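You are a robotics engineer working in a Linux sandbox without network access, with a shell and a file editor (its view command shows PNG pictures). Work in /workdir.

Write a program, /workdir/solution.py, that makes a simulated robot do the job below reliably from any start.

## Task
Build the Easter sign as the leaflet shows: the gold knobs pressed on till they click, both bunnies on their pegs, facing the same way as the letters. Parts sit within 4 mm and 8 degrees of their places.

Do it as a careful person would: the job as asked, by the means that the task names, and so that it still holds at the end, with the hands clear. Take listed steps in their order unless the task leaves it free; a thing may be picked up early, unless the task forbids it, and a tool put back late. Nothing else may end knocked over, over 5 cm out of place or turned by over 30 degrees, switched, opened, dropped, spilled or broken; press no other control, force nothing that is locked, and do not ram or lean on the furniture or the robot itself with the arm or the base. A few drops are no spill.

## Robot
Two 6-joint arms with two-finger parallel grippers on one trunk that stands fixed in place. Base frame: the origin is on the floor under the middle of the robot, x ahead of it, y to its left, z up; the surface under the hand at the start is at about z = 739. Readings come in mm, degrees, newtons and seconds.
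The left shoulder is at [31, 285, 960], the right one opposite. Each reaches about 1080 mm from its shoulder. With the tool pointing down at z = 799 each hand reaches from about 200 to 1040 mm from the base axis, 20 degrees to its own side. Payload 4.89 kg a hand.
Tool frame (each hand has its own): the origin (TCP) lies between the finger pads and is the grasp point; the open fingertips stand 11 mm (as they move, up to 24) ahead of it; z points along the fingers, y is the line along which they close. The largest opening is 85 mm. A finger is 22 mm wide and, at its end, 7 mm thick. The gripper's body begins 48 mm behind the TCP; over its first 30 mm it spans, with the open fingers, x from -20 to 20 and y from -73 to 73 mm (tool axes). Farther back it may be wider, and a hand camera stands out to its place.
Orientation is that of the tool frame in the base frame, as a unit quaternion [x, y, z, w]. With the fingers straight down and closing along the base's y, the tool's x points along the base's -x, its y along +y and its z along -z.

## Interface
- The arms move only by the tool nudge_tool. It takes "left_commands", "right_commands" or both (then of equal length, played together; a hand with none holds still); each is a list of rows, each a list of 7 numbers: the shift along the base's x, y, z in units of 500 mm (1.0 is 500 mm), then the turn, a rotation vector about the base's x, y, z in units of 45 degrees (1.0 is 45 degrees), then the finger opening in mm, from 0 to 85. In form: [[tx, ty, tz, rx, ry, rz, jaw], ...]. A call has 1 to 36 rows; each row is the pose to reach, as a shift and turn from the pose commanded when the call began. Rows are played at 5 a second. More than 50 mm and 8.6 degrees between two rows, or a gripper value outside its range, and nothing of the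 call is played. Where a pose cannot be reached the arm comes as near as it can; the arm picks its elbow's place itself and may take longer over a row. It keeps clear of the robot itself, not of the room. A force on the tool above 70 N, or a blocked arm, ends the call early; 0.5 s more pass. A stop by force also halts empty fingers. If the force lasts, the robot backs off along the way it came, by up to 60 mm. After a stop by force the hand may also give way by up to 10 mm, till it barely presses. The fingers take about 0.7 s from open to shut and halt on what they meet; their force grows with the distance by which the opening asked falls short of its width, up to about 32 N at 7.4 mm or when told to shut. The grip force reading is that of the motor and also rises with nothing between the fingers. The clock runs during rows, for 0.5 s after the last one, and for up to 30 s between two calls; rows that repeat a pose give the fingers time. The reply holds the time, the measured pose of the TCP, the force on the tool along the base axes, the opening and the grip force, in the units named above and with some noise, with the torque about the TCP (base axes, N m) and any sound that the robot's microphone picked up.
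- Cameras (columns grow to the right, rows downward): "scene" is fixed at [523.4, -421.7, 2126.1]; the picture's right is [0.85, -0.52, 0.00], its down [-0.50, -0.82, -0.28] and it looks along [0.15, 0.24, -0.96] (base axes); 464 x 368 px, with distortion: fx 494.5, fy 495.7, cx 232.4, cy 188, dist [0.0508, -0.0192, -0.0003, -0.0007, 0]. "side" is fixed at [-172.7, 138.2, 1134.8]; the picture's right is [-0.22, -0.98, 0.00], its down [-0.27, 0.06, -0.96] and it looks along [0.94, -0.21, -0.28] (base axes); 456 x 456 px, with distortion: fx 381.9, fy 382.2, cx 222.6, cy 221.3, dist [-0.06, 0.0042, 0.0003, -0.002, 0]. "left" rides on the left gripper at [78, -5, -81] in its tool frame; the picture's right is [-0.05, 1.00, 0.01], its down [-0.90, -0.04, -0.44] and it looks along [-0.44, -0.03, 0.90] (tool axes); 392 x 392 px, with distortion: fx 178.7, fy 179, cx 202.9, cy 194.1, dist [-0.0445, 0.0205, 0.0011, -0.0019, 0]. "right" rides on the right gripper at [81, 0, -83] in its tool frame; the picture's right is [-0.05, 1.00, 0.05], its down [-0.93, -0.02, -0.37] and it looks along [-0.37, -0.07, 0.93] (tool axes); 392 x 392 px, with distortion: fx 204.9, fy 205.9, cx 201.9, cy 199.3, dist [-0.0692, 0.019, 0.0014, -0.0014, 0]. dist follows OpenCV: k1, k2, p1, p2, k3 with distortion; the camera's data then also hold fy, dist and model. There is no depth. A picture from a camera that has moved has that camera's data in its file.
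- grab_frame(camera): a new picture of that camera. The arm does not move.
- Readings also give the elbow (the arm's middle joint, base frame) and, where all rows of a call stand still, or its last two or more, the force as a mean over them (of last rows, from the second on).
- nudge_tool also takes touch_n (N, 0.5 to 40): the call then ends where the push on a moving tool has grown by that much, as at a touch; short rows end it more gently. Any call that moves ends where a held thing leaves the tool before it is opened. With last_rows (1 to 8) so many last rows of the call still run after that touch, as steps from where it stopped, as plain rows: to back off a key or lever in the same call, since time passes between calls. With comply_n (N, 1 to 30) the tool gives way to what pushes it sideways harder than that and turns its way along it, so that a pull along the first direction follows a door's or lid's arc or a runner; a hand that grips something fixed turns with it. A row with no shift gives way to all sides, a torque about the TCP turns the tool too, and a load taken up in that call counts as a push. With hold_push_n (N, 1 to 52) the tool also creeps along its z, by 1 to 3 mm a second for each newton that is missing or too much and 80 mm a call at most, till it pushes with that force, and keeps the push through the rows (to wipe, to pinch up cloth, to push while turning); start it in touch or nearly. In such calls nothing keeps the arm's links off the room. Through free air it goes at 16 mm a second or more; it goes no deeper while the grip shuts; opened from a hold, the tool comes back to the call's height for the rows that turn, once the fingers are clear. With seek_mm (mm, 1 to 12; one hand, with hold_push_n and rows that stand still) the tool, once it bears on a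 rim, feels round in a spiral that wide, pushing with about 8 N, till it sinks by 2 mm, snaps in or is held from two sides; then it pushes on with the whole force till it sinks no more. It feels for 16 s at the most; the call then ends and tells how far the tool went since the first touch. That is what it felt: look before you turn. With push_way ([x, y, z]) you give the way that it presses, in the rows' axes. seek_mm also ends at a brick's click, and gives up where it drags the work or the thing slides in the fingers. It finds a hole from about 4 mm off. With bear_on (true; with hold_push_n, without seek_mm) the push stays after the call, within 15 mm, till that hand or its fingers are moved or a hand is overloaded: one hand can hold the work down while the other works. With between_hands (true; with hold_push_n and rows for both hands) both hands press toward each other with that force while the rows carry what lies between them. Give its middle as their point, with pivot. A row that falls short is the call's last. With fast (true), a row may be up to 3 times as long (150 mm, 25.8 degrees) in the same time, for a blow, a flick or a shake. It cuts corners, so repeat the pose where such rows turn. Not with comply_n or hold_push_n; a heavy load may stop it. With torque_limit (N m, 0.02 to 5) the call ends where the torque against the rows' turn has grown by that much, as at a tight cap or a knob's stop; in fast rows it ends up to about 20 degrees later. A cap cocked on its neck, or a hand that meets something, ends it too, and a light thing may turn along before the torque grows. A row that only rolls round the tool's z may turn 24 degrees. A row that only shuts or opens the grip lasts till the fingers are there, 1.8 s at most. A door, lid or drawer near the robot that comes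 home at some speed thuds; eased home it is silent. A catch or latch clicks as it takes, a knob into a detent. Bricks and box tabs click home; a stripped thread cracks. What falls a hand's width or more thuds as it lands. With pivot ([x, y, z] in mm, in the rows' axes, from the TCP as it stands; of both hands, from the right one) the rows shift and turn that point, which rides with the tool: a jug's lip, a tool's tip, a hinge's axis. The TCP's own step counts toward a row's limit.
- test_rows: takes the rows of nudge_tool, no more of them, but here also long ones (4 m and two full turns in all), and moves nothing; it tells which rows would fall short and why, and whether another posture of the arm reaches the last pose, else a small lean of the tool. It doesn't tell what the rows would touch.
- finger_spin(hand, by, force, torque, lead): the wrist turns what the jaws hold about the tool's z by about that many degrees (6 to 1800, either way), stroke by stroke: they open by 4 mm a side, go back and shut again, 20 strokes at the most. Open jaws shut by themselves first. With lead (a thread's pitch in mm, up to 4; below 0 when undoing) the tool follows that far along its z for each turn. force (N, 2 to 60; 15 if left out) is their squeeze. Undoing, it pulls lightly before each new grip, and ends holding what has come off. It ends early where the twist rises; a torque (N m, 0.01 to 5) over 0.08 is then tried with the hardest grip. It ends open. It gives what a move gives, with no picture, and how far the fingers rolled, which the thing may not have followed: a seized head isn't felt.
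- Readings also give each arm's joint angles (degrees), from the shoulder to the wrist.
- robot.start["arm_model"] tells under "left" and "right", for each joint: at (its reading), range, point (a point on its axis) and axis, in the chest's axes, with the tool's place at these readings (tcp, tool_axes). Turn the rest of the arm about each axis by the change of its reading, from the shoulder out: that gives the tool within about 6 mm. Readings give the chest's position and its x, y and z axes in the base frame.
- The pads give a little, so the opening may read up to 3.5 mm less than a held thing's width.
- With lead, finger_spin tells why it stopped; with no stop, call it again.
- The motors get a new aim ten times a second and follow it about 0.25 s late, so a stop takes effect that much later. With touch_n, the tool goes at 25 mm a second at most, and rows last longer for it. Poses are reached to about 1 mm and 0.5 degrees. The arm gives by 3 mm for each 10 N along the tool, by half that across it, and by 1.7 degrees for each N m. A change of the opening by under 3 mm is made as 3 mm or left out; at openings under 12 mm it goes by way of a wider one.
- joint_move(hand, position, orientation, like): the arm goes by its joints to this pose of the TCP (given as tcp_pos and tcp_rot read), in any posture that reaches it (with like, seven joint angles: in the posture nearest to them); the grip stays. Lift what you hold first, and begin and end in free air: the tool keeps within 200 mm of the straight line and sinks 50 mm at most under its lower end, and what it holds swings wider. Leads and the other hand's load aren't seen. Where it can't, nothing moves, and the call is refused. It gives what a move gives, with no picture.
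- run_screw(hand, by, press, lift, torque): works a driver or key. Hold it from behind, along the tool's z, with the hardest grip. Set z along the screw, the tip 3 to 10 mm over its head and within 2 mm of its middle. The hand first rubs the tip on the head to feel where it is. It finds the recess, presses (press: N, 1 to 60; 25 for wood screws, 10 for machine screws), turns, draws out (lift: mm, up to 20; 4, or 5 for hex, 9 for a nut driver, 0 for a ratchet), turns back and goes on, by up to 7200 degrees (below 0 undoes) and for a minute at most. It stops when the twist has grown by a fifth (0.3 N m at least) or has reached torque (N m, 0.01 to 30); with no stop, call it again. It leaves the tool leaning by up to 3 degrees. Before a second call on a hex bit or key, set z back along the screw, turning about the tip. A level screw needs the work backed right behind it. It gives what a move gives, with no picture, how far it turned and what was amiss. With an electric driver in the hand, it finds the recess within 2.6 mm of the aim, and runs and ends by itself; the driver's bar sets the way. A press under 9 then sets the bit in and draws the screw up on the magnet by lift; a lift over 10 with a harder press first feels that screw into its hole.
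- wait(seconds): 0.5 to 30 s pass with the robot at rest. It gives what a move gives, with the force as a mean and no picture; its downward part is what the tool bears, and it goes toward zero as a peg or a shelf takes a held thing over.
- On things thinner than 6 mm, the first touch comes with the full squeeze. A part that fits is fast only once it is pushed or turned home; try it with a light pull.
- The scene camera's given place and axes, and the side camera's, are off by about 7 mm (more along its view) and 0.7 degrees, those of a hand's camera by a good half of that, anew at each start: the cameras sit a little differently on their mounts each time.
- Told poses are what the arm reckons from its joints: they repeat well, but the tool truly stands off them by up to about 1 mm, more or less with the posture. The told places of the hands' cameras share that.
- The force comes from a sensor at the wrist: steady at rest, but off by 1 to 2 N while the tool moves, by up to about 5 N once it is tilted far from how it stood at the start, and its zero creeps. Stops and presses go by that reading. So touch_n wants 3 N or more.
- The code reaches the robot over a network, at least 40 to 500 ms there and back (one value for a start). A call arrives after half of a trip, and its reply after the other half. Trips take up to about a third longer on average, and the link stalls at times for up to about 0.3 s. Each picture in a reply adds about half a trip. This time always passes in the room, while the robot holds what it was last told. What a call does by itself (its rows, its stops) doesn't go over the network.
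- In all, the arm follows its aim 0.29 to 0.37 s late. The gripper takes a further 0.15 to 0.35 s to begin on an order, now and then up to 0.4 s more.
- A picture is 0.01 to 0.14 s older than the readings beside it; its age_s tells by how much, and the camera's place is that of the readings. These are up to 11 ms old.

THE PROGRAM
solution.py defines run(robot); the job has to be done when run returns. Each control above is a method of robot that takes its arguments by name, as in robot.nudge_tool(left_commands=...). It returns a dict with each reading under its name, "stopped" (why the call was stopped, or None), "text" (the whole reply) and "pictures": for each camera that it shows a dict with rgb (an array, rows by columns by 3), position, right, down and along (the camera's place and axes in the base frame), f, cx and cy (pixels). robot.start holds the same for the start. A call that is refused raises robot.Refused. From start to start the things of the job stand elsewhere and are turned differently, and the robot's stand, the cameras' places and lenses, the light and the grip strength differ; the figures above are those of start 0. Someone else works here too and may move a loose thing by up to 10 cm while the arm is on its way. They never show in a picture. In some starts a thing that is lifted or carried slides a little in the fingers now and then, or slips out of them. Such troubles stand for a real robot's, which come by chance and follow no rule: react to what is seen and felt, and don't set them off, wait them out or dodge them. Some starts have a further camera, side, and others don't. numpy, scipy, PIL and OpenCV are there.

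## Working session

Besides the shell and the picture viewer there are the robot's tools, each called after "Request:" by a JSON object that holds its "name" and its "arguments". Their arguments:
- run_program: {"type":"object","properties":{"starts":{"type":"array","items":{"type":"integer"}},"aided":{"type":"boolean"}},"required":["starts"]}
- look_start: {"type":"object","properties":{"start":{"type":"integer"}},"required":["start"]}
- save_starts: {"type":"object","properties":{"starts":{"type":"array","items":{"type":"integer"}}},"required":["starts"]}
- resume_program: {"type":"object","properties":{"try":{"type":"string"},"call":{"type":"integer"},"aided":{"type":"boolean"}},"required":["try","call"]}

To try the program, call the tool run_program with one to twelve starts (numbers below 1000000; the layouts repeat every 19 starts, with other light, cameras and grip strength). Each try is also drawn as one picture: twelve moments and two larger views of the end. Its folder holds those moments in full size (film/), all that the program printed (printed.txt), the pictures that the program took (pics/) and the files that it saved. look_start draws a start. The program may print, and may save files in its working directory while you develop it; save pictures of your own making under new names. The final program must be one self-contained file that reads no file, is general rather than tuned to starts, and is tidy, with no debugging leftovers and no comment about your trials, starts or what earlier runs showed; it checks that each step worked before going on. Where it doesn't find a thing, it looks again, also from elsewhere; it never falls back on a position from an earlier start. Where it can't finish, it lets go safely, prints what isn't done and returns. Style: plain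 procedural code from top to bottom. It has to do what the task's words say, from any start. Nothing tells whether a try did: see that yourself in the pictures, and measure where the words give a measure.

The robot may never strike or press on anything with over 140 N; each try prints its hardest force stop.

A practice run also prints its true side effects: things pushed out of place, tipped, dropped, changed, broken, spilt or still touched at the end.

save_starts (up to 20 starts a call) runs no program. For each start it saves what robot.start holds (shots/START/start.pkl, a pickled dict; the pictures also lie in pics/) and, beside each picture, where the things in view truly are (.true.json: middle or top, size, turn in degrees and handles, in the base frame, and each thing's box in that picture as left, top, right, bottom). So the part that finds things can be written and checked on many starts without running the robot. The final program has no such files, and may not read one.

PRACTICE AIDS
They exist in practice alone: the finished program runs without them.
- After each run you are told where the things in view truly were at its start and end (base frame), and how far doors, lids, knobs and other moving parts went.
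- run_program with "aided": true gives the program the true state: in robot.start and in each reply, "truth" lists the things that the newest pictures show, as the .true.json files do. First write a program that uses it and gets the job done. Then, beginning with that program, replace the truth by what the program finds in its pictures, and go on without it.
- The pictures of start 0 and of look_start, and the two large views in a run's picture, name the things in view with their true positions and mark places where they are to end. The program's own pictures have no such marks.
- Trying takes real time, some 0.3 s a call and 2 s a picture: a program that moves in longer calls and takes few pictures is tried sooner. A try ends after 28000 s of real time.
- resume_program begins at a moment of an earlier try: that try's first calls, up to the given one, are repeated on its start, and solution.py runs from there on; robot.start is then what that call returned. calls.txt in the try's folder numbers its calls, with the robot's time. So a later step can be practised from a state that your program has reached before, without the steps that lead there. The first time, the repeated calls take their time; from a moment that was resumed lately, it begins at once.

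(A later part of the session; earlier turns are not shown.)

Request:
{"name": "run_program", "arguments": {"starts": [12], "aided": true}}

```text
start 12: the program ran to its end; ended at 162 s after 90 calls; force stops 0; side effects: es ball1 is still touched; picture: runs/006_start12/film.png
truly, at the start (base frame, mm): fence post middle [716.0, 423.0, 791.0], turned 6.0 degrees; fence post middle [656.0, 411.0, 791.0], turned 96.0 degrees; fence rail middle [626.0, 69.0, 765.0], turned -79.0 degrees; fence picket middle [738.0, 347.0, 805.0], turned -79.0 degrees; fence picket middle [697.0, 339.0, 805.0], turned -79.0 degrees; fence picket middle [656.0, 331.0, 805.0], turned -79.0 degrees; fence picket middle [615.0, 323.0, 805.0], turned -79.0 degrees; fence picket middle [574.0, 314.0, 805.0], turned -79.0 degrees; pink letter middle [666.0, -261.0, 779.0], turned -141.0 degrees; yellow letter middle [766.0, -153.0, 779.0], turned 102.0 degrees; green letter middle [931.0, -211.0, 772.0], turned 138.0 degrees; blue letter middle [895.0, -138.0, 772.0], turned -56.0 degrees; purple letter middle [648.0, -224.0, 779.0], turned -176.0 degrees; orange letter middle [698.0, -167.0, 779.0], turned -79.0 degrees; black bunny middle [579.0, 478.0, 771.0], turned -132.0 degrees; beige bunny middle [745.0, -333.0, 771.0], turned 81.0 degrees
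truly, at the end (base frame, mm): fence post middle [716.0, 423.0, 791.0], turned 6.0 degrees; fence post middle [656.0, 411.0, 791.0], turned 96.0 degrees; fence rail middle [626.0, 69.0, 765.0], turned -79.0 degrees; fence picket middle [738.0, 347.0, 805.0], turned -79.0 degrees; fence picket middle [697.0, 339.0, 805.0], turned -79.0 degrees; fence picket middle [656.0, 331.0, 805.0], turned -79.0 degrees; fence picket middle [615.0, 323.0, 805.0], turned -79.0 degrees; fence picket middle [574.0, 314.0, 805.0], turned -79.0 degrees; pink letter middle [666.0, -261.0, 779.0], turned -141.0 degrees; yellow letter middle [766.0, -153.0, 779.0], turned 102.0 degrees; green letter middle [931.0, -211.0, 772.0], turned 138.0 degrees; blue letter middle [895.0, -138.0, 772.0], turned -56.0 degrees; purple letter middle [648.0, -224.0, 779.0], turned -176.0 degrees; orange letter middle [698.0, -167.0, 779.0], turned -79.0 degrees; black bunny middle [579.0, 478.0, 771.0], turned -132.0 degrees; beige bunny middle [745.0, -333.0, 771.0], turned 81.0 degrees
 still 71.0 [-158.8    30.12   24.91  179.94   -0.22  -90.06]  gap 12.4 0.0 F [-0.62  0.12  0.04]
   #38 stopped in row 8 (left hand): touch
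touch 4 4 74.6 [-159.8    30.73   24.82 -179.9     0.22  -90.17]  gap 12.4 0.0 F [ 0.06 -0.22  0.9 ]
   still 75.9 [-159.82   30.63   24.82 -179.89    0.34  -90.17]  gap 12.4 0.0 F [-0.17  0.14  0.21]
   #41 stopped in row 4 (left hand): touch
touch 10 4 79.3 [-158.74   30.42   24.81  179.95   -0.11  -89.72]  gap 12.4 0.0 F [-0.78  0.16  0.4 ]
   still 80.6 [-158.84   30.44   24.81 -179.94   -0.12  -89.72]  gap 12.4 0.1 F [-0.8   0.32 -0.2 ]
   #44 stopped in row 8 (left hand): touch
touch 4 3 84.2 [-158.82   30.02   24.91  179.95   -0.11  -90.17]  gap 12.4 0.0 F [-0.69 -0.37  0.3 ]
   still 85.5 [-158.82   30.02   24.91 -179.94   -0.12  -90.29]  gap 12.4 0.1 F [-0.93 -0.13  0.35]
   #47 stopped in row 23 (left hand): touch
touch 1 3 92.2 [-159.37   30.34   24.71  179.97    0.12  -89.83]  gap 12.4 0.1 F [0.   0.51 0.6 ]
   still 93.5 [-159.37   30.34   24.81  179.97    0.12  -89.83]  gap 12.4 0.0 F [0.05 0.49 0.3 ]
   #50 stopped in row 8 (left hand): touch
touch 4 8 97.2 [-159.19   30.2    24.61  179.97    0.12  -90.17]  gap 12.4 0.0 F [-0.27  0.16 -0.1 ]
   still 98.5 [-159.31   30.12   24.61  179.98    0.23  -90.17]  gap 12.4 0.0 F [-0.32 -0.24  0.  ]
knob [ 215.61 -211.95  -13.37] [ 214.91 -213.42  -15.67    0.      0.      0.  ]
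knob open 155.5 [ 214.68 -213.6     3.73 -179.78    0.12  -89.97] [-0.24 -0.18  0.1   0.12 -0.22  0.03] gap 34.0 0.1 F [-0.55  0.22  0.3 ]
knob shut 156.9 [ 214.68 -213.6     3.73 -179.78    0.12  -89.97] [-0.24 -0.18  0.1   0.12 -0.22  0.03] gap 20.4 31.3 F [-0.51  0.14  0.43]
knob up 159.4 [ 214.71 -213.65   93.53  179.63   -0.05  -89.97]  gap 20.4 32.0 F [-0.73 -0.06 -0.18]
Traceback (most recent call last):
  File "solution.py", line 712, in run
    job.busy=None;travel(job,o,best@shift(0,0,-130));travel(job,o,best);job.fixtures=fx
                  ~~~~~~^^^^^^^^^^^^^^^^^^^^^^^^^^^^
  File "solution.py", line 534, in travel
    raise RuntimeError("no free way for the %s hand" % hand)
RuntimeError: no free way for the left hand
Traceback (most recent call last):
  File "solution.py", line 712, in run
    job.busy=None;travel(job,o,best@shift(0,0,-130));travel(job,o,best);job.fixtures=fx
                  ~~~~~~^^^^^^^^^^^^^^^^^^^^^^^^^^^^
  File "solution.py", line 534, in travel
    raise RuntimeError("no free way for the %s hand" % hand)
RuntimeError: no free way for the left hand
```

```bash
cd /workdir && ls && wc -l src/* dev/* && cat src/a_geom.py src/b_parts.py
```

```text
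cal_left.npy
cal_right.npy
dev
eng0.py
ex.py
geo.py
mont.py
pics
runs
shots
solution.py
src
start0
t1.py
t2.py
t3.py
t4.py
t5.py
tr.py
v
  167 src/a_geom.py
   41 src/b_parts.py
  159 src/c_vision.py
  257 src/d_motion.py
   21 dev/ex2.py
   52 dev/ex3.py
   23 dev/harness.py
  720 total
"""Builds the Easter sign: posts, rail, knobs, pickets, letters, bunnies.

Lengths are mm and angles degrees. Poses are 4 x 4 matrices. The sign's own frame has its origin
in the middle of the base's top, x to the reader's right, y toward the leaflet and z up.
"""
import functools
import itertools
from types import SimpleNamespace

import cv2
import numpy as np
from scipy.spatial import ConvexHull
from scipy.spatial.transform import Rotation

HANDS = ("left", "right")
UP = np.array([0.0, 0.0, 1.0])


# ---------------------------------------------------------------- poses

def shift(x=0.0, y=0.0, z=0.0):
    pose = np.eye(4)
    pose[:3, 3] = x, y, z
    return pose


def turn(x=0.0, y=0.0, z=0.0):
    pose = np.eye(4)
    pose[:3, :3] = cv2.Rodrigues(np.radians([x, y, z]))[0]
    return pose


def frame(axes, origin):
    pose = shift(*origin)
    pose[:3, :3] = axes
    return pose


def twist(step):
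    return shift(*step[:3]) @ turn(*step[3:6])


def inverse(pose):
    return np.linalg.inv(pose)


def carry(pose, points):
    return np.asarray(points, float) @ pose[:3, :3].T + pose[:3, 3]


def unit(vectors):
    return vectors / np.maximum(np.linalg.norm(vectors, axis=-1, keepdims=True), 1e-9)


def difference(start, end):
    """The shift and the rotation vector, along the outer axes, that take start to end."""
    rotation = Rotation.from_matrix(end[:3, :3] @ start[:3, :3].T)
    return end[:3, 3] - start[:3, 3], rotation.as_rotvec(degrees=True)


def apart(start, end):
    return tuple(float(np.linalg.norm(part)) for part in difference(start, end))


def moved(pose, way, rotation=(0.0, 0.0, 0.0)):
    return frame(turn(*rotation)[:3, :3] @ pose[:3, :3], pose[:3, 3] + way)


def steps(start, end, stride, swing):
    way, rotation = difference(start, end)
    count = int(max(np.linalg.norm(way) / stride, np.linalg.norm(rotation) / swing)) + 1
    return [moved(start, way * k / count, rotation * k / count) for k in range(1, count + 1)]


def lean(pose):
    return float(np.degrees(np.arccos(np.clip(pose[2, 2], -1, 1))))


# ---------------------------------------------------------------- shapes, as unions of convex pieces

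def box(x0, x1, y0, y1, z0, z1):
    return np.array(list(itertools.product((x0, x1), (y0, y1), (z0, z1))), float)


def stack(*levels):
    """A piece through rectangles (half width, half depth, z)."""
    return np.array([(a * x, b * y, z) for x, y, z in levels for a in (-1, 1) for b in (-1, 1)], float)


def circle(x, y, radius, z, count=16):
    angles = np.arange(count) * 2 * np.pi / count
    return np.c_[x + radius * np.cos(angles), y + radius * np.sin(angles), np.full(count, float(z))]


def rectangle(x, y, width, depth, z):
    return np.array([(x + a * width / 2, y + b * depth / 2, z) for a, b in ((-1, -1), (1, -1), (1, 1), (-1, 1))])


def egg(middle, radii, rotation=(0.0, 0.0, 0.0), count=120):
    k = np.arange(count) + 0.5
    z = 1 - 2 * k / count
    ball = np.c_[np.sqrt(1 - z * z) * np.cos(2.39996 * k), np.sqrt(1 - z * z) * np.sin(2.39996 * k), z]
    return carry(shift(*middle) @ turn(*rotation), ball * radii * (1 + 1.4 / count))


def depth_inside(shape, points):
    """How deep each point lies in each piece; below zero outside."""
    heights = points @ shape["planes"][:, :3].T + shape["planes"][:, 3]
    return -np.maximum.reduceat(heights, shape["first"], axis=1)


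def make_shape(pieces, rims=(), spacing=2.0, trim=()):
    """Pieces, their face planes, and points along all edges with the normals of the faces that meet there.

    Rims are the outlines of holes in faces that look up. Pieces listed in trim have a colour of their own.
    """
    planes, samples = [], []

    def sample(a, b, left, right, owner):
        length = np.linalg.norm(b - a)
        count = max(1, int(length / spacing))
        for k in range(count):
            samples.append(np.r_[a + (b - a) * (k + 1) / (count + 1), (b - a) / length, left, right,
                                 owner, length / count])

    for owner, corners in enumerate(pieces):
        hull = ConvexHull(corners)
        planes.append(np.unique(hull.equations.round(5), axis=0))
        for face, (simplex, beside) in enumerate(zip(hull.simplices, hull.neighbors)):
            for k, other in enumerate(beside):
                left, right = hull.equations[face, :3], hull.equations[other, :3]
                if other > face and left @ right < 0.99999:
                    sample(corners[simplex[k - 1]], corners[simplex[k - 2]], left, right, owner)
    for rim in rims:
        for a, b in zip(rim, np.roll(rim, -1, axis=0)):
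            sample(a, b, UP, UP, -1)
    shape = {"pieces": list(pieces), "trim": tuple(trim), "planes": np.vstack(planes),
             "first": np.cumsum([0] + [len(p) for p in planes[:-1]])}
    corners = np.vstack(pieces)
    shape["corners"] = corners[ConvexHull(corners).vertices]
    shape["middle"] = (corners.min(0) + corners.max(0)) / 2
    shape["radius"] = np.linalg.norm(corners - shape["middle"], axis=1).max()
    samples = np.array(samples)
    points, left, right = samples[:, :3], samples[:, 6:9], samples[:, 9:12]
    is_trim = np.isin(np.arange(len(pieces)), trim)
    same_paint = is_trim[samples[:, 12].astype(int)][:, None] == is_trim
    buried = depth_inside(shape, points).max(1) > 0.3
    for a, b in ((left, right), (right, left)):
        beyond = points + 0.2 * unit(a - b * (a * b).sum(1, keepdims=True)) - 0.04 * b
        flush = (depth_inside(shape, beyond) > 0) & same_paint & (samples[:, 12:13] != np.arange(len(pieces)))
        buried |= flush.any(1)
    samples = samples[~buried | (samples[:, 12] < 0)]
    shape.update(points=samples[:, :3], along=samples[:, 3:6], left=samples[:, 6:9], right=samples[:, 9:12],
                 owner=samples[:, 12].astype(int), length=samples[:, 13])
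    return shape


def blocked(shape, starts, ways):
    """Which of the segments from starts along ways pass through the shape."""
    normals = shape["planes"][:, :3].T
    height = starts @ normals + shape["planes"][:, 3] + 0.12
    rate = ways @ normals
    rate[np.abs(rate) < 1e-9] = 1e-9
    cut = -height / rate
    enter = np.maximum.reduceat(np.where(rate < 0, cut, 0.0), shape["first"], axis=1)
    leave = np.minimum.reduceat(np.where(rate > 0, cut, 1.0), shape["first"], axis=1)
    return (np.maximum(enter, 0) < np.minimum(leave, 1)).any(1)


# ---------------------------------------------------------------- the kit, at its nominal size

FENCE_Y, LETTER_Y = 36.0, -26.0
POST_X = (-132.0, 132.0)
PICKET_X = (-92.0, -46.0, 0.0, 46.0, 92.0)
LETTER_X = (-105.0, -63.0, -21.0, 21.0, 63.0, 105.0)
MAT_Z, TABLE_Z = -26.0, -34.0
BASE_RIMS = ([rectangle(x, FENCE_Y, 17.05, 17.05, 0) for x in POST_X]
             + [rectangle(x, FENCE_Y, 27.3, 7.2, 0) for x in PICKET_X]
             + [rectangle(x, LETTER_Y, 35.4, 13.35, 0) for x in LETTER_X])
BASE_PLATE = box(-200, 200, -60, 60, -23, 0)


# ---------------------------------------------------------------- the robot's own build

def tip_reach(jaw):
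    """How far the fingertips stand ahead of the TCP."""
    return float(np.sqrt(57.5 ** 2 - (jaw / 2 - 5.7) ** 2) - 33.0)


def gripper_pieces(jaw):
    """Both pads, then the linkages, the body and the camera, in the tool frame."""
    half, tip = jaw / 2, tip_reach(jaw)
    knuckle = np.array([half + 7.5, tip - 44.5])
    heel = knuckle + (18, -6.5)
    swing = 0.699 - np.arcsin((knuckle[0] - 13.2) / 57.5)
    crank = np.array([30.6 + 31.8 * np.cos(swing - 0.129), -83.5 + 31.8 * np.sin(swing - 0.129)])

    def link(width, *ends):
        return np.vstack([np.roll(circle(y, z, 6.5, x, 8), 1, axis=1) for y, z in ends for x in (-width, width)])

    finger = [box(-11, 11, half, half + 7.5, tip - 37.5, tip),
              box(-7.5, 7.5, half + 7, half + 14.5, knuckle[1], tip - 8),
              link(13.5, knuckle, heel), link(19.5, knuckle, (13.2, -77.5)),
              link(13.5, heel, crank), link(13.5, crank, (30.6, -83.5))]
    body = np.vstack([circle(0, 0, 40, -150), circle(0, 0, 40, -92), box(-18, 18, -36, 36, -80, -63)])
    return ([piece * (1, side, 1) for piece in finger for side in (1, -1)]
            + [body, box(-58, -30, -17, 17, -122, -80), box(62, 106, -20, 20, -116, -72),
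               np.vstack([box(70, 85, -8, 8, -115, -100), box(30, 45, -8, 8, -160, -145)])])
```

```bash
cd /workdir && cat src/c_vision.py src/d_motion.py
```

```text
# ---------------------------------------------------------------- pictures and edge fitting

OPPONENT = np.array([[0.35, 0.35, 0.35], [1, -1, 0], [0.55, 0.55, -1.1]], np.float32)


def make_view(picture):
    view = dict(picture)
    axes = np.c_[picture["right"], picture["down"], picture["along"]]
    view["told"] = frame(Rotation.from_matrix(axes).as_matrix(), picture["position"])
    view["smooth"] = cv2.GaussianBlur(np.asarray(picture["rgb"], np.float32), (0, 0), 0.6)
    view["image"] = view["smooth"] @ OPPONENT.T
    view["hidden"] = np.zeros(view["image"].shape[:2], np.uint8)
    return view


def project(view, points):
    """Pixels of points given in the camera's frame."""
    k1, k2, p1, p2, k3 = view.get("dist", np.zeros(5))
    z = np.maximum(points[..., 2], 1.0)
    x, y = points[..., 0] / z, points[..., 1] / z
    r = np.minimum(x * x + y * y, 2.5)
    gain = 1 + r * (k1 + r * (k2 + r * k3)) + 2 * np.clip(p1 * y + p2 * x, -0.01, 0.01)
    return np.stack([view["f"] * (x * gain + p2 * r) + view["cx"],
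                     view.get("fy", view["f"]) * (y * gain + p1 * r) + view["cy"]], -1)


def read(image, pixels, method=cv2.INTER_LINEAR, outside=0):
    return cv2.remap(image, pixels.astype(np.float32), None, method, borderValue=outside)


def silhouette(view, pieces, pose, size=None, corner=(0, 0), zoom=1.0):
    mask = np.zeros(size or view["hidden"].shape, np.uint8)
    for piece in pieces:
        points = carry(pose, piece)
        if points[:, 2].max() > 10:
            pixels = np.clip((project(view, points) - corner) * zoom, -30000, 30000)
            cv2.fillConvexPoly(mask, cv2.convexHull(np.round(pixels * 8).astype(np.int32)), 1, shift=3)
    return mask


def grow(mask, by):
    disc = cv2.getStructuringElement(cv2.MORPH_ELLIPSE, (2 * abs(by) + 1,) * 2)
    return (cv2.dilate if by > 0 else cv2.erode)(mask, disc)


def seen_edges(shape, pose, view):
    """Indices of the shape's edge points that show in the view; pose takes the shape to the camera."""
    sight = inverse(pose)[:3, 3] - shape["points"]
    left, right = ((unit(sight) * shape[side]).sum(1) for side in ("left", "right"))
    sharp = ((shape["left"] * shape["right"]).sum(1) < 0.6) | (shape["owner"] < 0)
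    index = np.flatnonzero((left * right < 0) | (sharp & (np.minimum(left, right) > 0.25)))
    points = carry(pose, shape["points"][index])
    pixels = project(view, points)
    limit = np.array(view["hidden"].shape[::-1]) - 7
    inside = (points[:, 2] > 20) & (pixels.min(1) > 6) & (pixels < limit).all(1)
    index, pixels = index[inside], np.round(pixels[inside]).astype(int)
    index = index[view["hidden"][pixels[:, 1], pixels[:, 0]] == 0]
    return index[~blocked(shape, shape["points"][index], sight[index])] if len(index) else index


def match_edges(shape, pose, view, reach):
    """For each edge point in view, the likeliest edge of the picture within about reach pixels."""
    index = seen_edges(shape, pose, view)
    if len(index) < 3:
        return None
    points = shape["points"][index]
    pixels = project(view, carry(pose, points))
    along = project(view, carry(pose, points + shape["along"][index] * shape["length"][index, None])) - pixels
    span = np.minimum(np.linalg.norm(along, axis=1), 4) / 3
    along = unit(along)
    normal = np.c_[-along[:, 1], along[:, 0]]
    offsets = np.arange(-np.ceil(2 * reach + 2), np.ceil(2 * reach + 2) + 0.1, 0.5)
    line = pixels[:, None] + offsets[:, None] * normal[:, None]
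    before, middle, after = (read(view["image"], line + k * along[:, None], cv2.INTER_CUBIC) for k in (-1, 0, 1))
    profile = (before + middle + after) / 3
    slope = np.linalg.norm(profile[:, 2:] - profile[:, :-2], axis=2)
    askew = np.linalg.norm(after - before, axis=2)[:, 2:-2] / 2
    peak, offsets = slope[:, 1:-1], offsets[2:-2]
    clarity = peak ** 2 / (peak ** 2 + 16 + 2 * askew ** 2) * (peak >= slope[:, :-2]) * (peak > slope[:, 2:])
    best = (clarity * np.sqrt(peak) * np.exp(-0.5 * (offsets / reach) ** 2)).argmax(1)
    row = np.arange(len(best))
    a, b, c = (slope[row, best + k] for k in range(3))
    offset = offsets[best] + 0.25 * np.clip((c - a) / np.maximum(2 * b - a - c, 1e-6), -1, 1)
    return {"view": view, "points": points, "normal": normal, "span": span, "weight": span * clarity[row, best],
            "offset": offset, "goal": (pixels * normal).sum(1) + offset}


def adjust(terms, values, prior, spread, reach, rounds=2):
    """Robust least squares; each term is matched edges and the pose that the values give their shape."""
    values, spread = np.array(values, float), np.array(spread, float)
    free = np.flatnonzero(spread)
    for _ in range(rounds):
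        stiffness = np.diag(spread[free] ** -2.0)
        pull = stiffness @ (prior - values)[free]
        trials = [values] + list(values + 1e-3 * np.eye(len(values))[free])
        for edges, pose_of in terms:
            if edges:
                pixels = project(edges["view"], np.array([carry(pose_of(x), edges["points"]) for x in trials]))
                miss = edges["goal"] - (pixels * edges["normal"]).sum(2)
                slope = (miss[0] - miss[1:]) * 1e3
                weighted = slope * 4 * edges["weight"] / (1 + (miss[0] / (0.6 * reach)) ** 2)
                stiffness += weighted @ slope.T
                pull += weighted @ miss[0]
        values[free] += np.linalg.solve(stiffness, pull)
    return values


def fit(shape, pose, views, spread, reaches=(3, 2, 1.5, 1, 1), about=None):
    """Moves a shape onto the views' edges. spread tells how far it may shift and turn in the frame about."""
    about = shift(*carry(pose, shape["middle"])) if about is None else about
    rest = inverse(about) @ pose
    values = np.zeros(6)
    for reach in reaches:
        terms = []
        for view in views:
            def pose_of(x, camera=inverse(view["camera"]) @ about):
                return camera @ twist(x) @ rest
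            terms.append((match_edges(shape, pose_of(values), view, reach), pose_of))
        values = adjust(terms, values, np.zeros(6), spread, reach)
    return about @ twist(values) @ rest


def edge_score(shape, pose, views, slack=0.8):
    """The share of the shape's visible edges that the views bear out."""
    borne, length = 0.0, 3.0
    for view in views:
        edges = match_edges(shape, inverse(view["camera"]) @ pose, view, slack)
        if edges:
            borne += edges["weight"] @ np.exp(-0.5 * (edges["offset"] / slack) ** 2)
            length += edges["span"].sum()
    return borne / length


def spot_base(view, guess, extent, grain, yaws, scales):
    """Matches the base's outline and slots against a plan of the view. Gives a score, the pose and the size."""
    line = np.arange(-extent, extent + 0.1, grain)
    plan = np.dstack([*np.meshgrid(line, line), np.zeros((len(line),) * 2)])
    rgb = read(view["smooth"], project(view, carry(inverse(view["told"]) @ guess, plan)))
    warmth = (rgb[..., 0] - rgb[..., 1]) / (rgb[..., 0] + rgb[..., 1] + 30)
    lit = grow(grow(rgb[..., 0], int(11 / grain)), -int(11 / grain))
    hollow = (lit - rgb[..., 0]) / (lit + 30)
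    half = int(240 / grain)
    best = (-np.inf, guess, 1.0)
    for yaw, scale in itertools.product(yaws, scales):
        def draw(outlines):
            canvas = np.zeros((2 * half + 1,) * 2, np.uint8)
            corners = [carry(turn(z=yaw), outline)[:, :2] * scale / grain + half for outline in outlines]
            cv2.fillPoly(canvas, [np.round(c * 8).astype(np.int32) for c in corners], 1, shift=3)
            return canvas.astype(np.float32) / canvas.sum(dtype=np.float32)
        plate = draw([rectangle(0, 0, 396, 116, 0)])
        border = draw([rectangle(0, 0, 404, 124, 0), rectangle(0, -8, 434, 166, 0)])
        outline = cv2.matchTemplate(warmth, plate - border, cv2.TM_CCORR)
        slots = cv2.matchTemplate(hollow, draw(BASE_RIMS) - plate, cv2.TM_CCORR)
        _, score, _, at = cv2.minMaxLoc(np.maximum(outline, 0) * np.maximum(slots + 0.05, 0))
        if score > best[0]:
            best = (score, guess @ shift(*((np.array(at) + half) * grain - extent)) @ turn(z=yaw), scale)
    return best


# ---------------------------------------------------------------- reach and clearance

def pointing(yaw=0.0, tilt=0.0):
    """Fingers down with the camera toward the reader, tilted away from the camera, then turned."""
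    return turn(z=yaw) @ turn(x=tilt) @ frame([[0, -1, 0], [-1, 0, 0], [0, 0, -1]], (0, 0, 0))


def shoulder(job, hand):
    return carry(job.mount[hand], (60, 420 if hand == "left" else -420, 960))


def bearing(job, hand, point):
    """The yaw at which the hand looks away from its shoulder."""
    way = point - shoulder(job, hand)
    return np.degrees(np.arctan2(-way[0], way[1])) + (10 if hand == "left" else -10)


def posture(job, hand, pose):
    """Balls (x, y, z, radius) that cover the arm for a pose of the tool, or None if it is out of reach."""
    side = 1 if hand == "left" else -1
    root, ahead = shoulder(job, hand), pose[:3, 2]
    wrist = pose[:3, 3] - 242 * ahead - root
    if np.hypot(*wrist[:2]) < 250:
        return None
    heading = np.arctan2(wrist[1], wrist[0]) + side * np.arcsin(134 / np.hypot(*wrist[:2]))
    out, across = turn(z=np.degrees(heading))[:3, :2].T
    link = unit(np.cross(ahead, across))
    bend = wrist - 100 * link
    span = np.hypot(bend @ out, bend[2])
    if not 190 < span < 808 or abs(ahead @ across) > 0.9 or pose[:3, 0] @ link > 0.985:
        return None
    pitch = np.arctan2(bend @ out, bend[2]) - np.arccos((425 ** 2 + span ** 2 - 392 ** 2) / (850 * span))
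    elbow, end = 425 * (np.sin(pitch) * out + np.cos(pitch) * UP), bend + side * 127 * across
    balls = [(elbow, 72), ((elbow + end) / 2, 52), (elbow * 0.25 + end * 0.75, 52), (end, 66), (bend, 64),
             ((bend + end) / 2, 52), (wrist, 64), (wrist + 50 * ahead, 50), (wrist + 90 * ahead, 50)]
    return np.array([[*(root + middle), radius] for middle, radius in balls])


def skin(pieces, spacing, padding=0.0):
    """Small balls along the edges and over the faces of pieces."""
    balls = []
    for piece in pieces:
        for a, b, c in piece[ConvexHull(piece).simplices]:
            count = int(np.linalg.norm([a - b, b - c, c - a], axis=1).max() / spacing) + 1
            balls += [a + ((b - a) * i + (c - a) * k) / count for i in range(count + 1) for k in range(count + 1 - i)]
    balls = np.array(balls)
    balls = np.vstack([balls[np.unique(np.round(balls / spacing), axis=0, return_index=True)[1]], *pieces])
    return np.c_[balls, np.full(len(balls), padding)]


@functools.lru_cache(maxsize=None)
def gripper_skin(jaw):
    pieces = gripper_pieces(jaw)
    return np.vstack([skin(pieces[:4], 4), skin(pieces[4:12], 7), skin(pieces[12:], 14, 5)])


def obstacle(corners):
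    return np.unique(ConvexHull(corners).equations.round(4), axis=0), corners.min(0), corners.max(0)


def obstacles(job, but=()):
    """The room's fixtures and all parts whose place is known."""
    return job.fixtures + [obstacle(carry(part.pose, piece)) for part in job.parts
                           if part.pose is not None and part.name not in but for piece in part.bulk]


def clearance(balls, pose, around, enough=30.0):
    points, radii = carry(pose, balls[:, :3]), balls[:, 3]
    low, high = points.min(0) - radii.max(), points.max(0) + radii.max()
    for planes, least, most in around:
        if (least - high).max() < enough and (low - most).max() < enough:
            enough = min(enough, ((planes[:, :3] @ points.T + planes[:, 3:]).max(0) - radii).min())
    return enough


def leeway(job, hand, poses, balls, around, least=0.0):
    """The smallest gap that the hand's balls keep over some poses; below zero also if the arm can't get there."""
    for pose in poses:
        arm = posture(job, hand, pose)
        if arm is None or clearance(arm, np.eye(4), around, 1.0) < 0:
            return -99.0
    gap = 30.0
    for pose in poses:
        gap = clearance(balls, pose, around, gap)
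        if gap < least:
            break
    return gap


def route(job, hand, start, goal, balls):
    """Corners of a free way: straight, or up, across and down, if need be round the wrist's end stop."""
    around = obstacles(job)
    for rise in (None, 0, 30, 60, 100, 150, 220):
        corners = [start, goal]
        if rise is not None:
            height = max(start[2, 3], goal[2, 3]) + rise
            corners = [moved(pose, UP * (height - pose[2, 3])) for pose in corners]
        middle = (corners[0][:3, 3] + corners[1][:3, 3]) / 2
        facing = pointing(bearing(job, hand, middle))
        nearer = middle + 120 * facing[:3, 0] - (0.2 * middle[0], 0, 0)
        for via in ([], [shift(*middle) @ facing], [shift(*nearer) @ facing]):
            path = [corners[0], *via, corners[1]]
            across = [pose for a, b in zip(path, path[1:]) for pose in [a] + steps(a, b, 15, 8)]
            upright = steps(start, path[0], 12, 8) + steps(goal, path[-1], 12, 8)
            if leeway(job, hand, across, balls, around, 10) >= 10 and leeway(job, hand, upright, balls, around) > 0:
                return path + [goal]
    return None


# ---------------------------------------------------------------- moving and looking

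def told_tool(job, hand):
    return frame(Rotation.from_quat(job.reply[hand + "_tcp_rot"]).as_matrix(), job.reply[hand + "_tcp_pos"])


def tool(job, hand):
    return job.mount[hand] @ told_tool(job, hand)


def opening(job, hand):
    return float(job.reply[hand + "_finger_gap"])


def force(job, hand):
    return job.mount[hand][:3, :3] @ job.reply.get(hand + "_mean force", job.reply[hand + "_wrist_force"])


def drive(job, hand, corners, jaw=None, stride=35.0, swing=8.0, rest=2, start=None, **stops):
    """Takes the tool through some poses. True if nothing ended that early."""
    job.jaw[hand] = float(job.jaw[hand] if jaw is None else np.clip(jaw, 0, 85))
    start = tool(job, hand) if start is None else start
    poses = []
    for a, b in zip([start] + corners, corners):
        if max(apart(a, b)) > 0.01:
            leg = steps(a, b, stride, swing)
            poses += leg[:-1] + steps(([a] + leg)[-2], b, stride / 2, swing / 2)
    poses = (poses or [start]) + (poses or [start])[-1:] * rest
    while poses:
        rows = []
        while poses and len(rows) < 36 and apart(start, poses[0])[1] < 165:
            way, rotation = np.array(difference(start, poses[0])) @ job.mount[hand][:3, :3]
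            rows.append([*(way / 500).tolist(), *(rotation / 45).tolist(), job.jaw[hand]])
            last = poses.pop(0)
        job.reply = job.robot.nudge_tool(**{hand + "_commands": rows}, **stops)
        if job.reply["stopped"] or "out of reach" in job.reply["text"]:
            return False
        start = last
    return True


def hand_balls(job, hand):
    """The gripper and what it holds."""
    balls = gripper_skin(2 * round(opening(job, hand) / 2))
    return np.vstack([balls] + [skin([carry(part.held, piece) for piece in part.bulk], 5)
                                for part in job.parts if part.hand == hand])


def travel(job, hand, goal):
    """Goes to a pose through free air, with the other arm out of the way."""
    if job.busy not in (None, hand):
        park(job, job.busy)
    job.busy = hand
    path = route(job, hand, tool(job, hand), goal, hand_balls(job, hand))
    if path is None:
        raise RuntimeError("no free way for the %s hand" % hand)
    if not drive(job, hand, path) or max(apart(tool(job, hand), goal)) > 5:
        raise RuntimeError("the %s hand was held up: %s" % (hand, job.reply["stopped"] or "it fell short"))


def park(job, hand):
    side = 1 if hand == "left" else -1
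    job.busy = hand
    for y in (340, 280, 220):
        pose = job.mount[hand] @ shift(350, side * y, 1130) @ turn(y=180)
        if leeway(job, hand, [pose], gripper_skin(84), job.fixtures) > 0:
            travel(job, hand, pose)
            break
    job.busy = None


def aim_view(job, view):
    """Sets a hand view's place from the calibration and masks the gripper in it."""
    eye = job.eye[view["hand"]]
    view["tool"] = job.mount[view["hand"]] @ view["told"] @ inverse(job.told_eye[view["hand"]])
    view["camera"] = view["tool"] @ eye
    view["hidden"] = grow(silhouette(view, gripper_pieces(view["jaw"])[:13], inverse(eye)), 3)
    return view


def photograph(job, hand):
    """A picture from a hand that has come to rest."""
    for _ in range(3):
        view = make_view(job.robot.grab_frame(camera=hand)["pictures"][hand])
        view.update(hand=hand, jaw=opening(job, hand), told_eye=inverse(told_tool(job, hand)) @ view["told"])
        if apart(view["told_eye"], job.told_eye[hand])[0] < 0.6:
            break
        drive(job, hand, [])
    return aim_view(job, view)


# ---------------------------------------------------------------- calibration on the base

def find_sign(job):
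    """Sets the sign's frame roughly, from the fixed cameras, else from the hands'."""
    guess = shift(720, 0, 772) @ turn(z=-90)
    for again in (False, True):
        for name in [name for name in ("scene", "left", "right", "side") if name in job.robot.start["pictures"]]:
            reply = job.robot.grab_frame(camera=name) if again else job.robot.start
            score, pose, _ = spot_base(make_view(reply["pictures"][name]), guess, 640, 4, np.arange(-85, 86, 2.5), [0.96])
            if score > 0.018:
                job.mount = {hand: inverse(pose) for hand in HANDS}
                return
        for hand in HANDS:
            park(job, hand)
    raise RuntimeError("the base is not in sight")


def calibrate(job, hand):
    """Looks at the base from several sides to learn its place and size and how the camera sits on the hand."""
    side = -1 if hand == "left" else 1
    base = make_shape([BASE_PLATE], BASE_RIMS, spacing=3.5)
    views, first = [], []
    for x, yaw, tilt, back in ((20, 0, 0, 190), (30, -75, 0, 150), (100, -20, -18, 140), (0, 10, 22, 160),
                               (30, 75, 0, 150)):
        for ease in (0, 1, 2, 3):
            pose = shift(side * (x + 40 * ease), -25 - 20 * ease) @ pointing(yaw, tilt + 4 * ease) @ shift(-25, 0, -back)
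            if leeway(job, hand, [pose], gripper_skin(84), job.fixtures, 20) >= 20:
                travel(job, hand, pose)
                view = photograph(job, hand)
                score, spot, scale = spot_base(view, inverse(job.mount[hand]), 300, 2, np.arange(-4, 4.1),
                                               np.arange(0.86, 1.1, 0.015))
                if score > 0.018:
                    view["hidden"] = grow(view["hidden"], 10)
                    spot = job.mount[hand] @ spot @ np.diag([scale] * 3 + [1])
                    spot = fit(base, spot, [view], [9, 9, 9, 1, 1, 2])
                    views.append(view)
                    first.append(match_edges(base, inverse(view["camera"]) @ spot, view, 1))
                break
    if len(views) < 3:
        raise RuntimeError("the %s camera doesn't show the base well enough" % hand)

    def base_in(view):
        return lambda x: inverse(view["camera"] @ twist(x[6:])) @ twist(x) @ np.diag([x[12] / 100] * 3 + [1])

    values = prior = np.r_[np.zeros(12), 100 * job.scale]
    spread = [40, 40, 40, 0.05, 0.05, 5, 4, 4, 4, 0.4, 0.4, 0.4, 5]
    for reach in (100, 20, 3):
        values = adjust([(edges, base_in(view)) for edges, view in zip(first, views)], values, prior, spread, reach)
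    for reach in (1.5, 1, 1):
        terms = [(match_edges(base, base_in(view)(values), view, reach), base_in(view)) for view in views]
        values = adjust(terms, values, prior, spread, reach)
    job.mount[hand] = inverse(twist(values)) @ job.mount[hand]
    job.eye[hand] = job.eye[hand] @ twist(values[6:])
    job.scale = values[12] / 100
    return [aim_view(job, view) for view in views]
```

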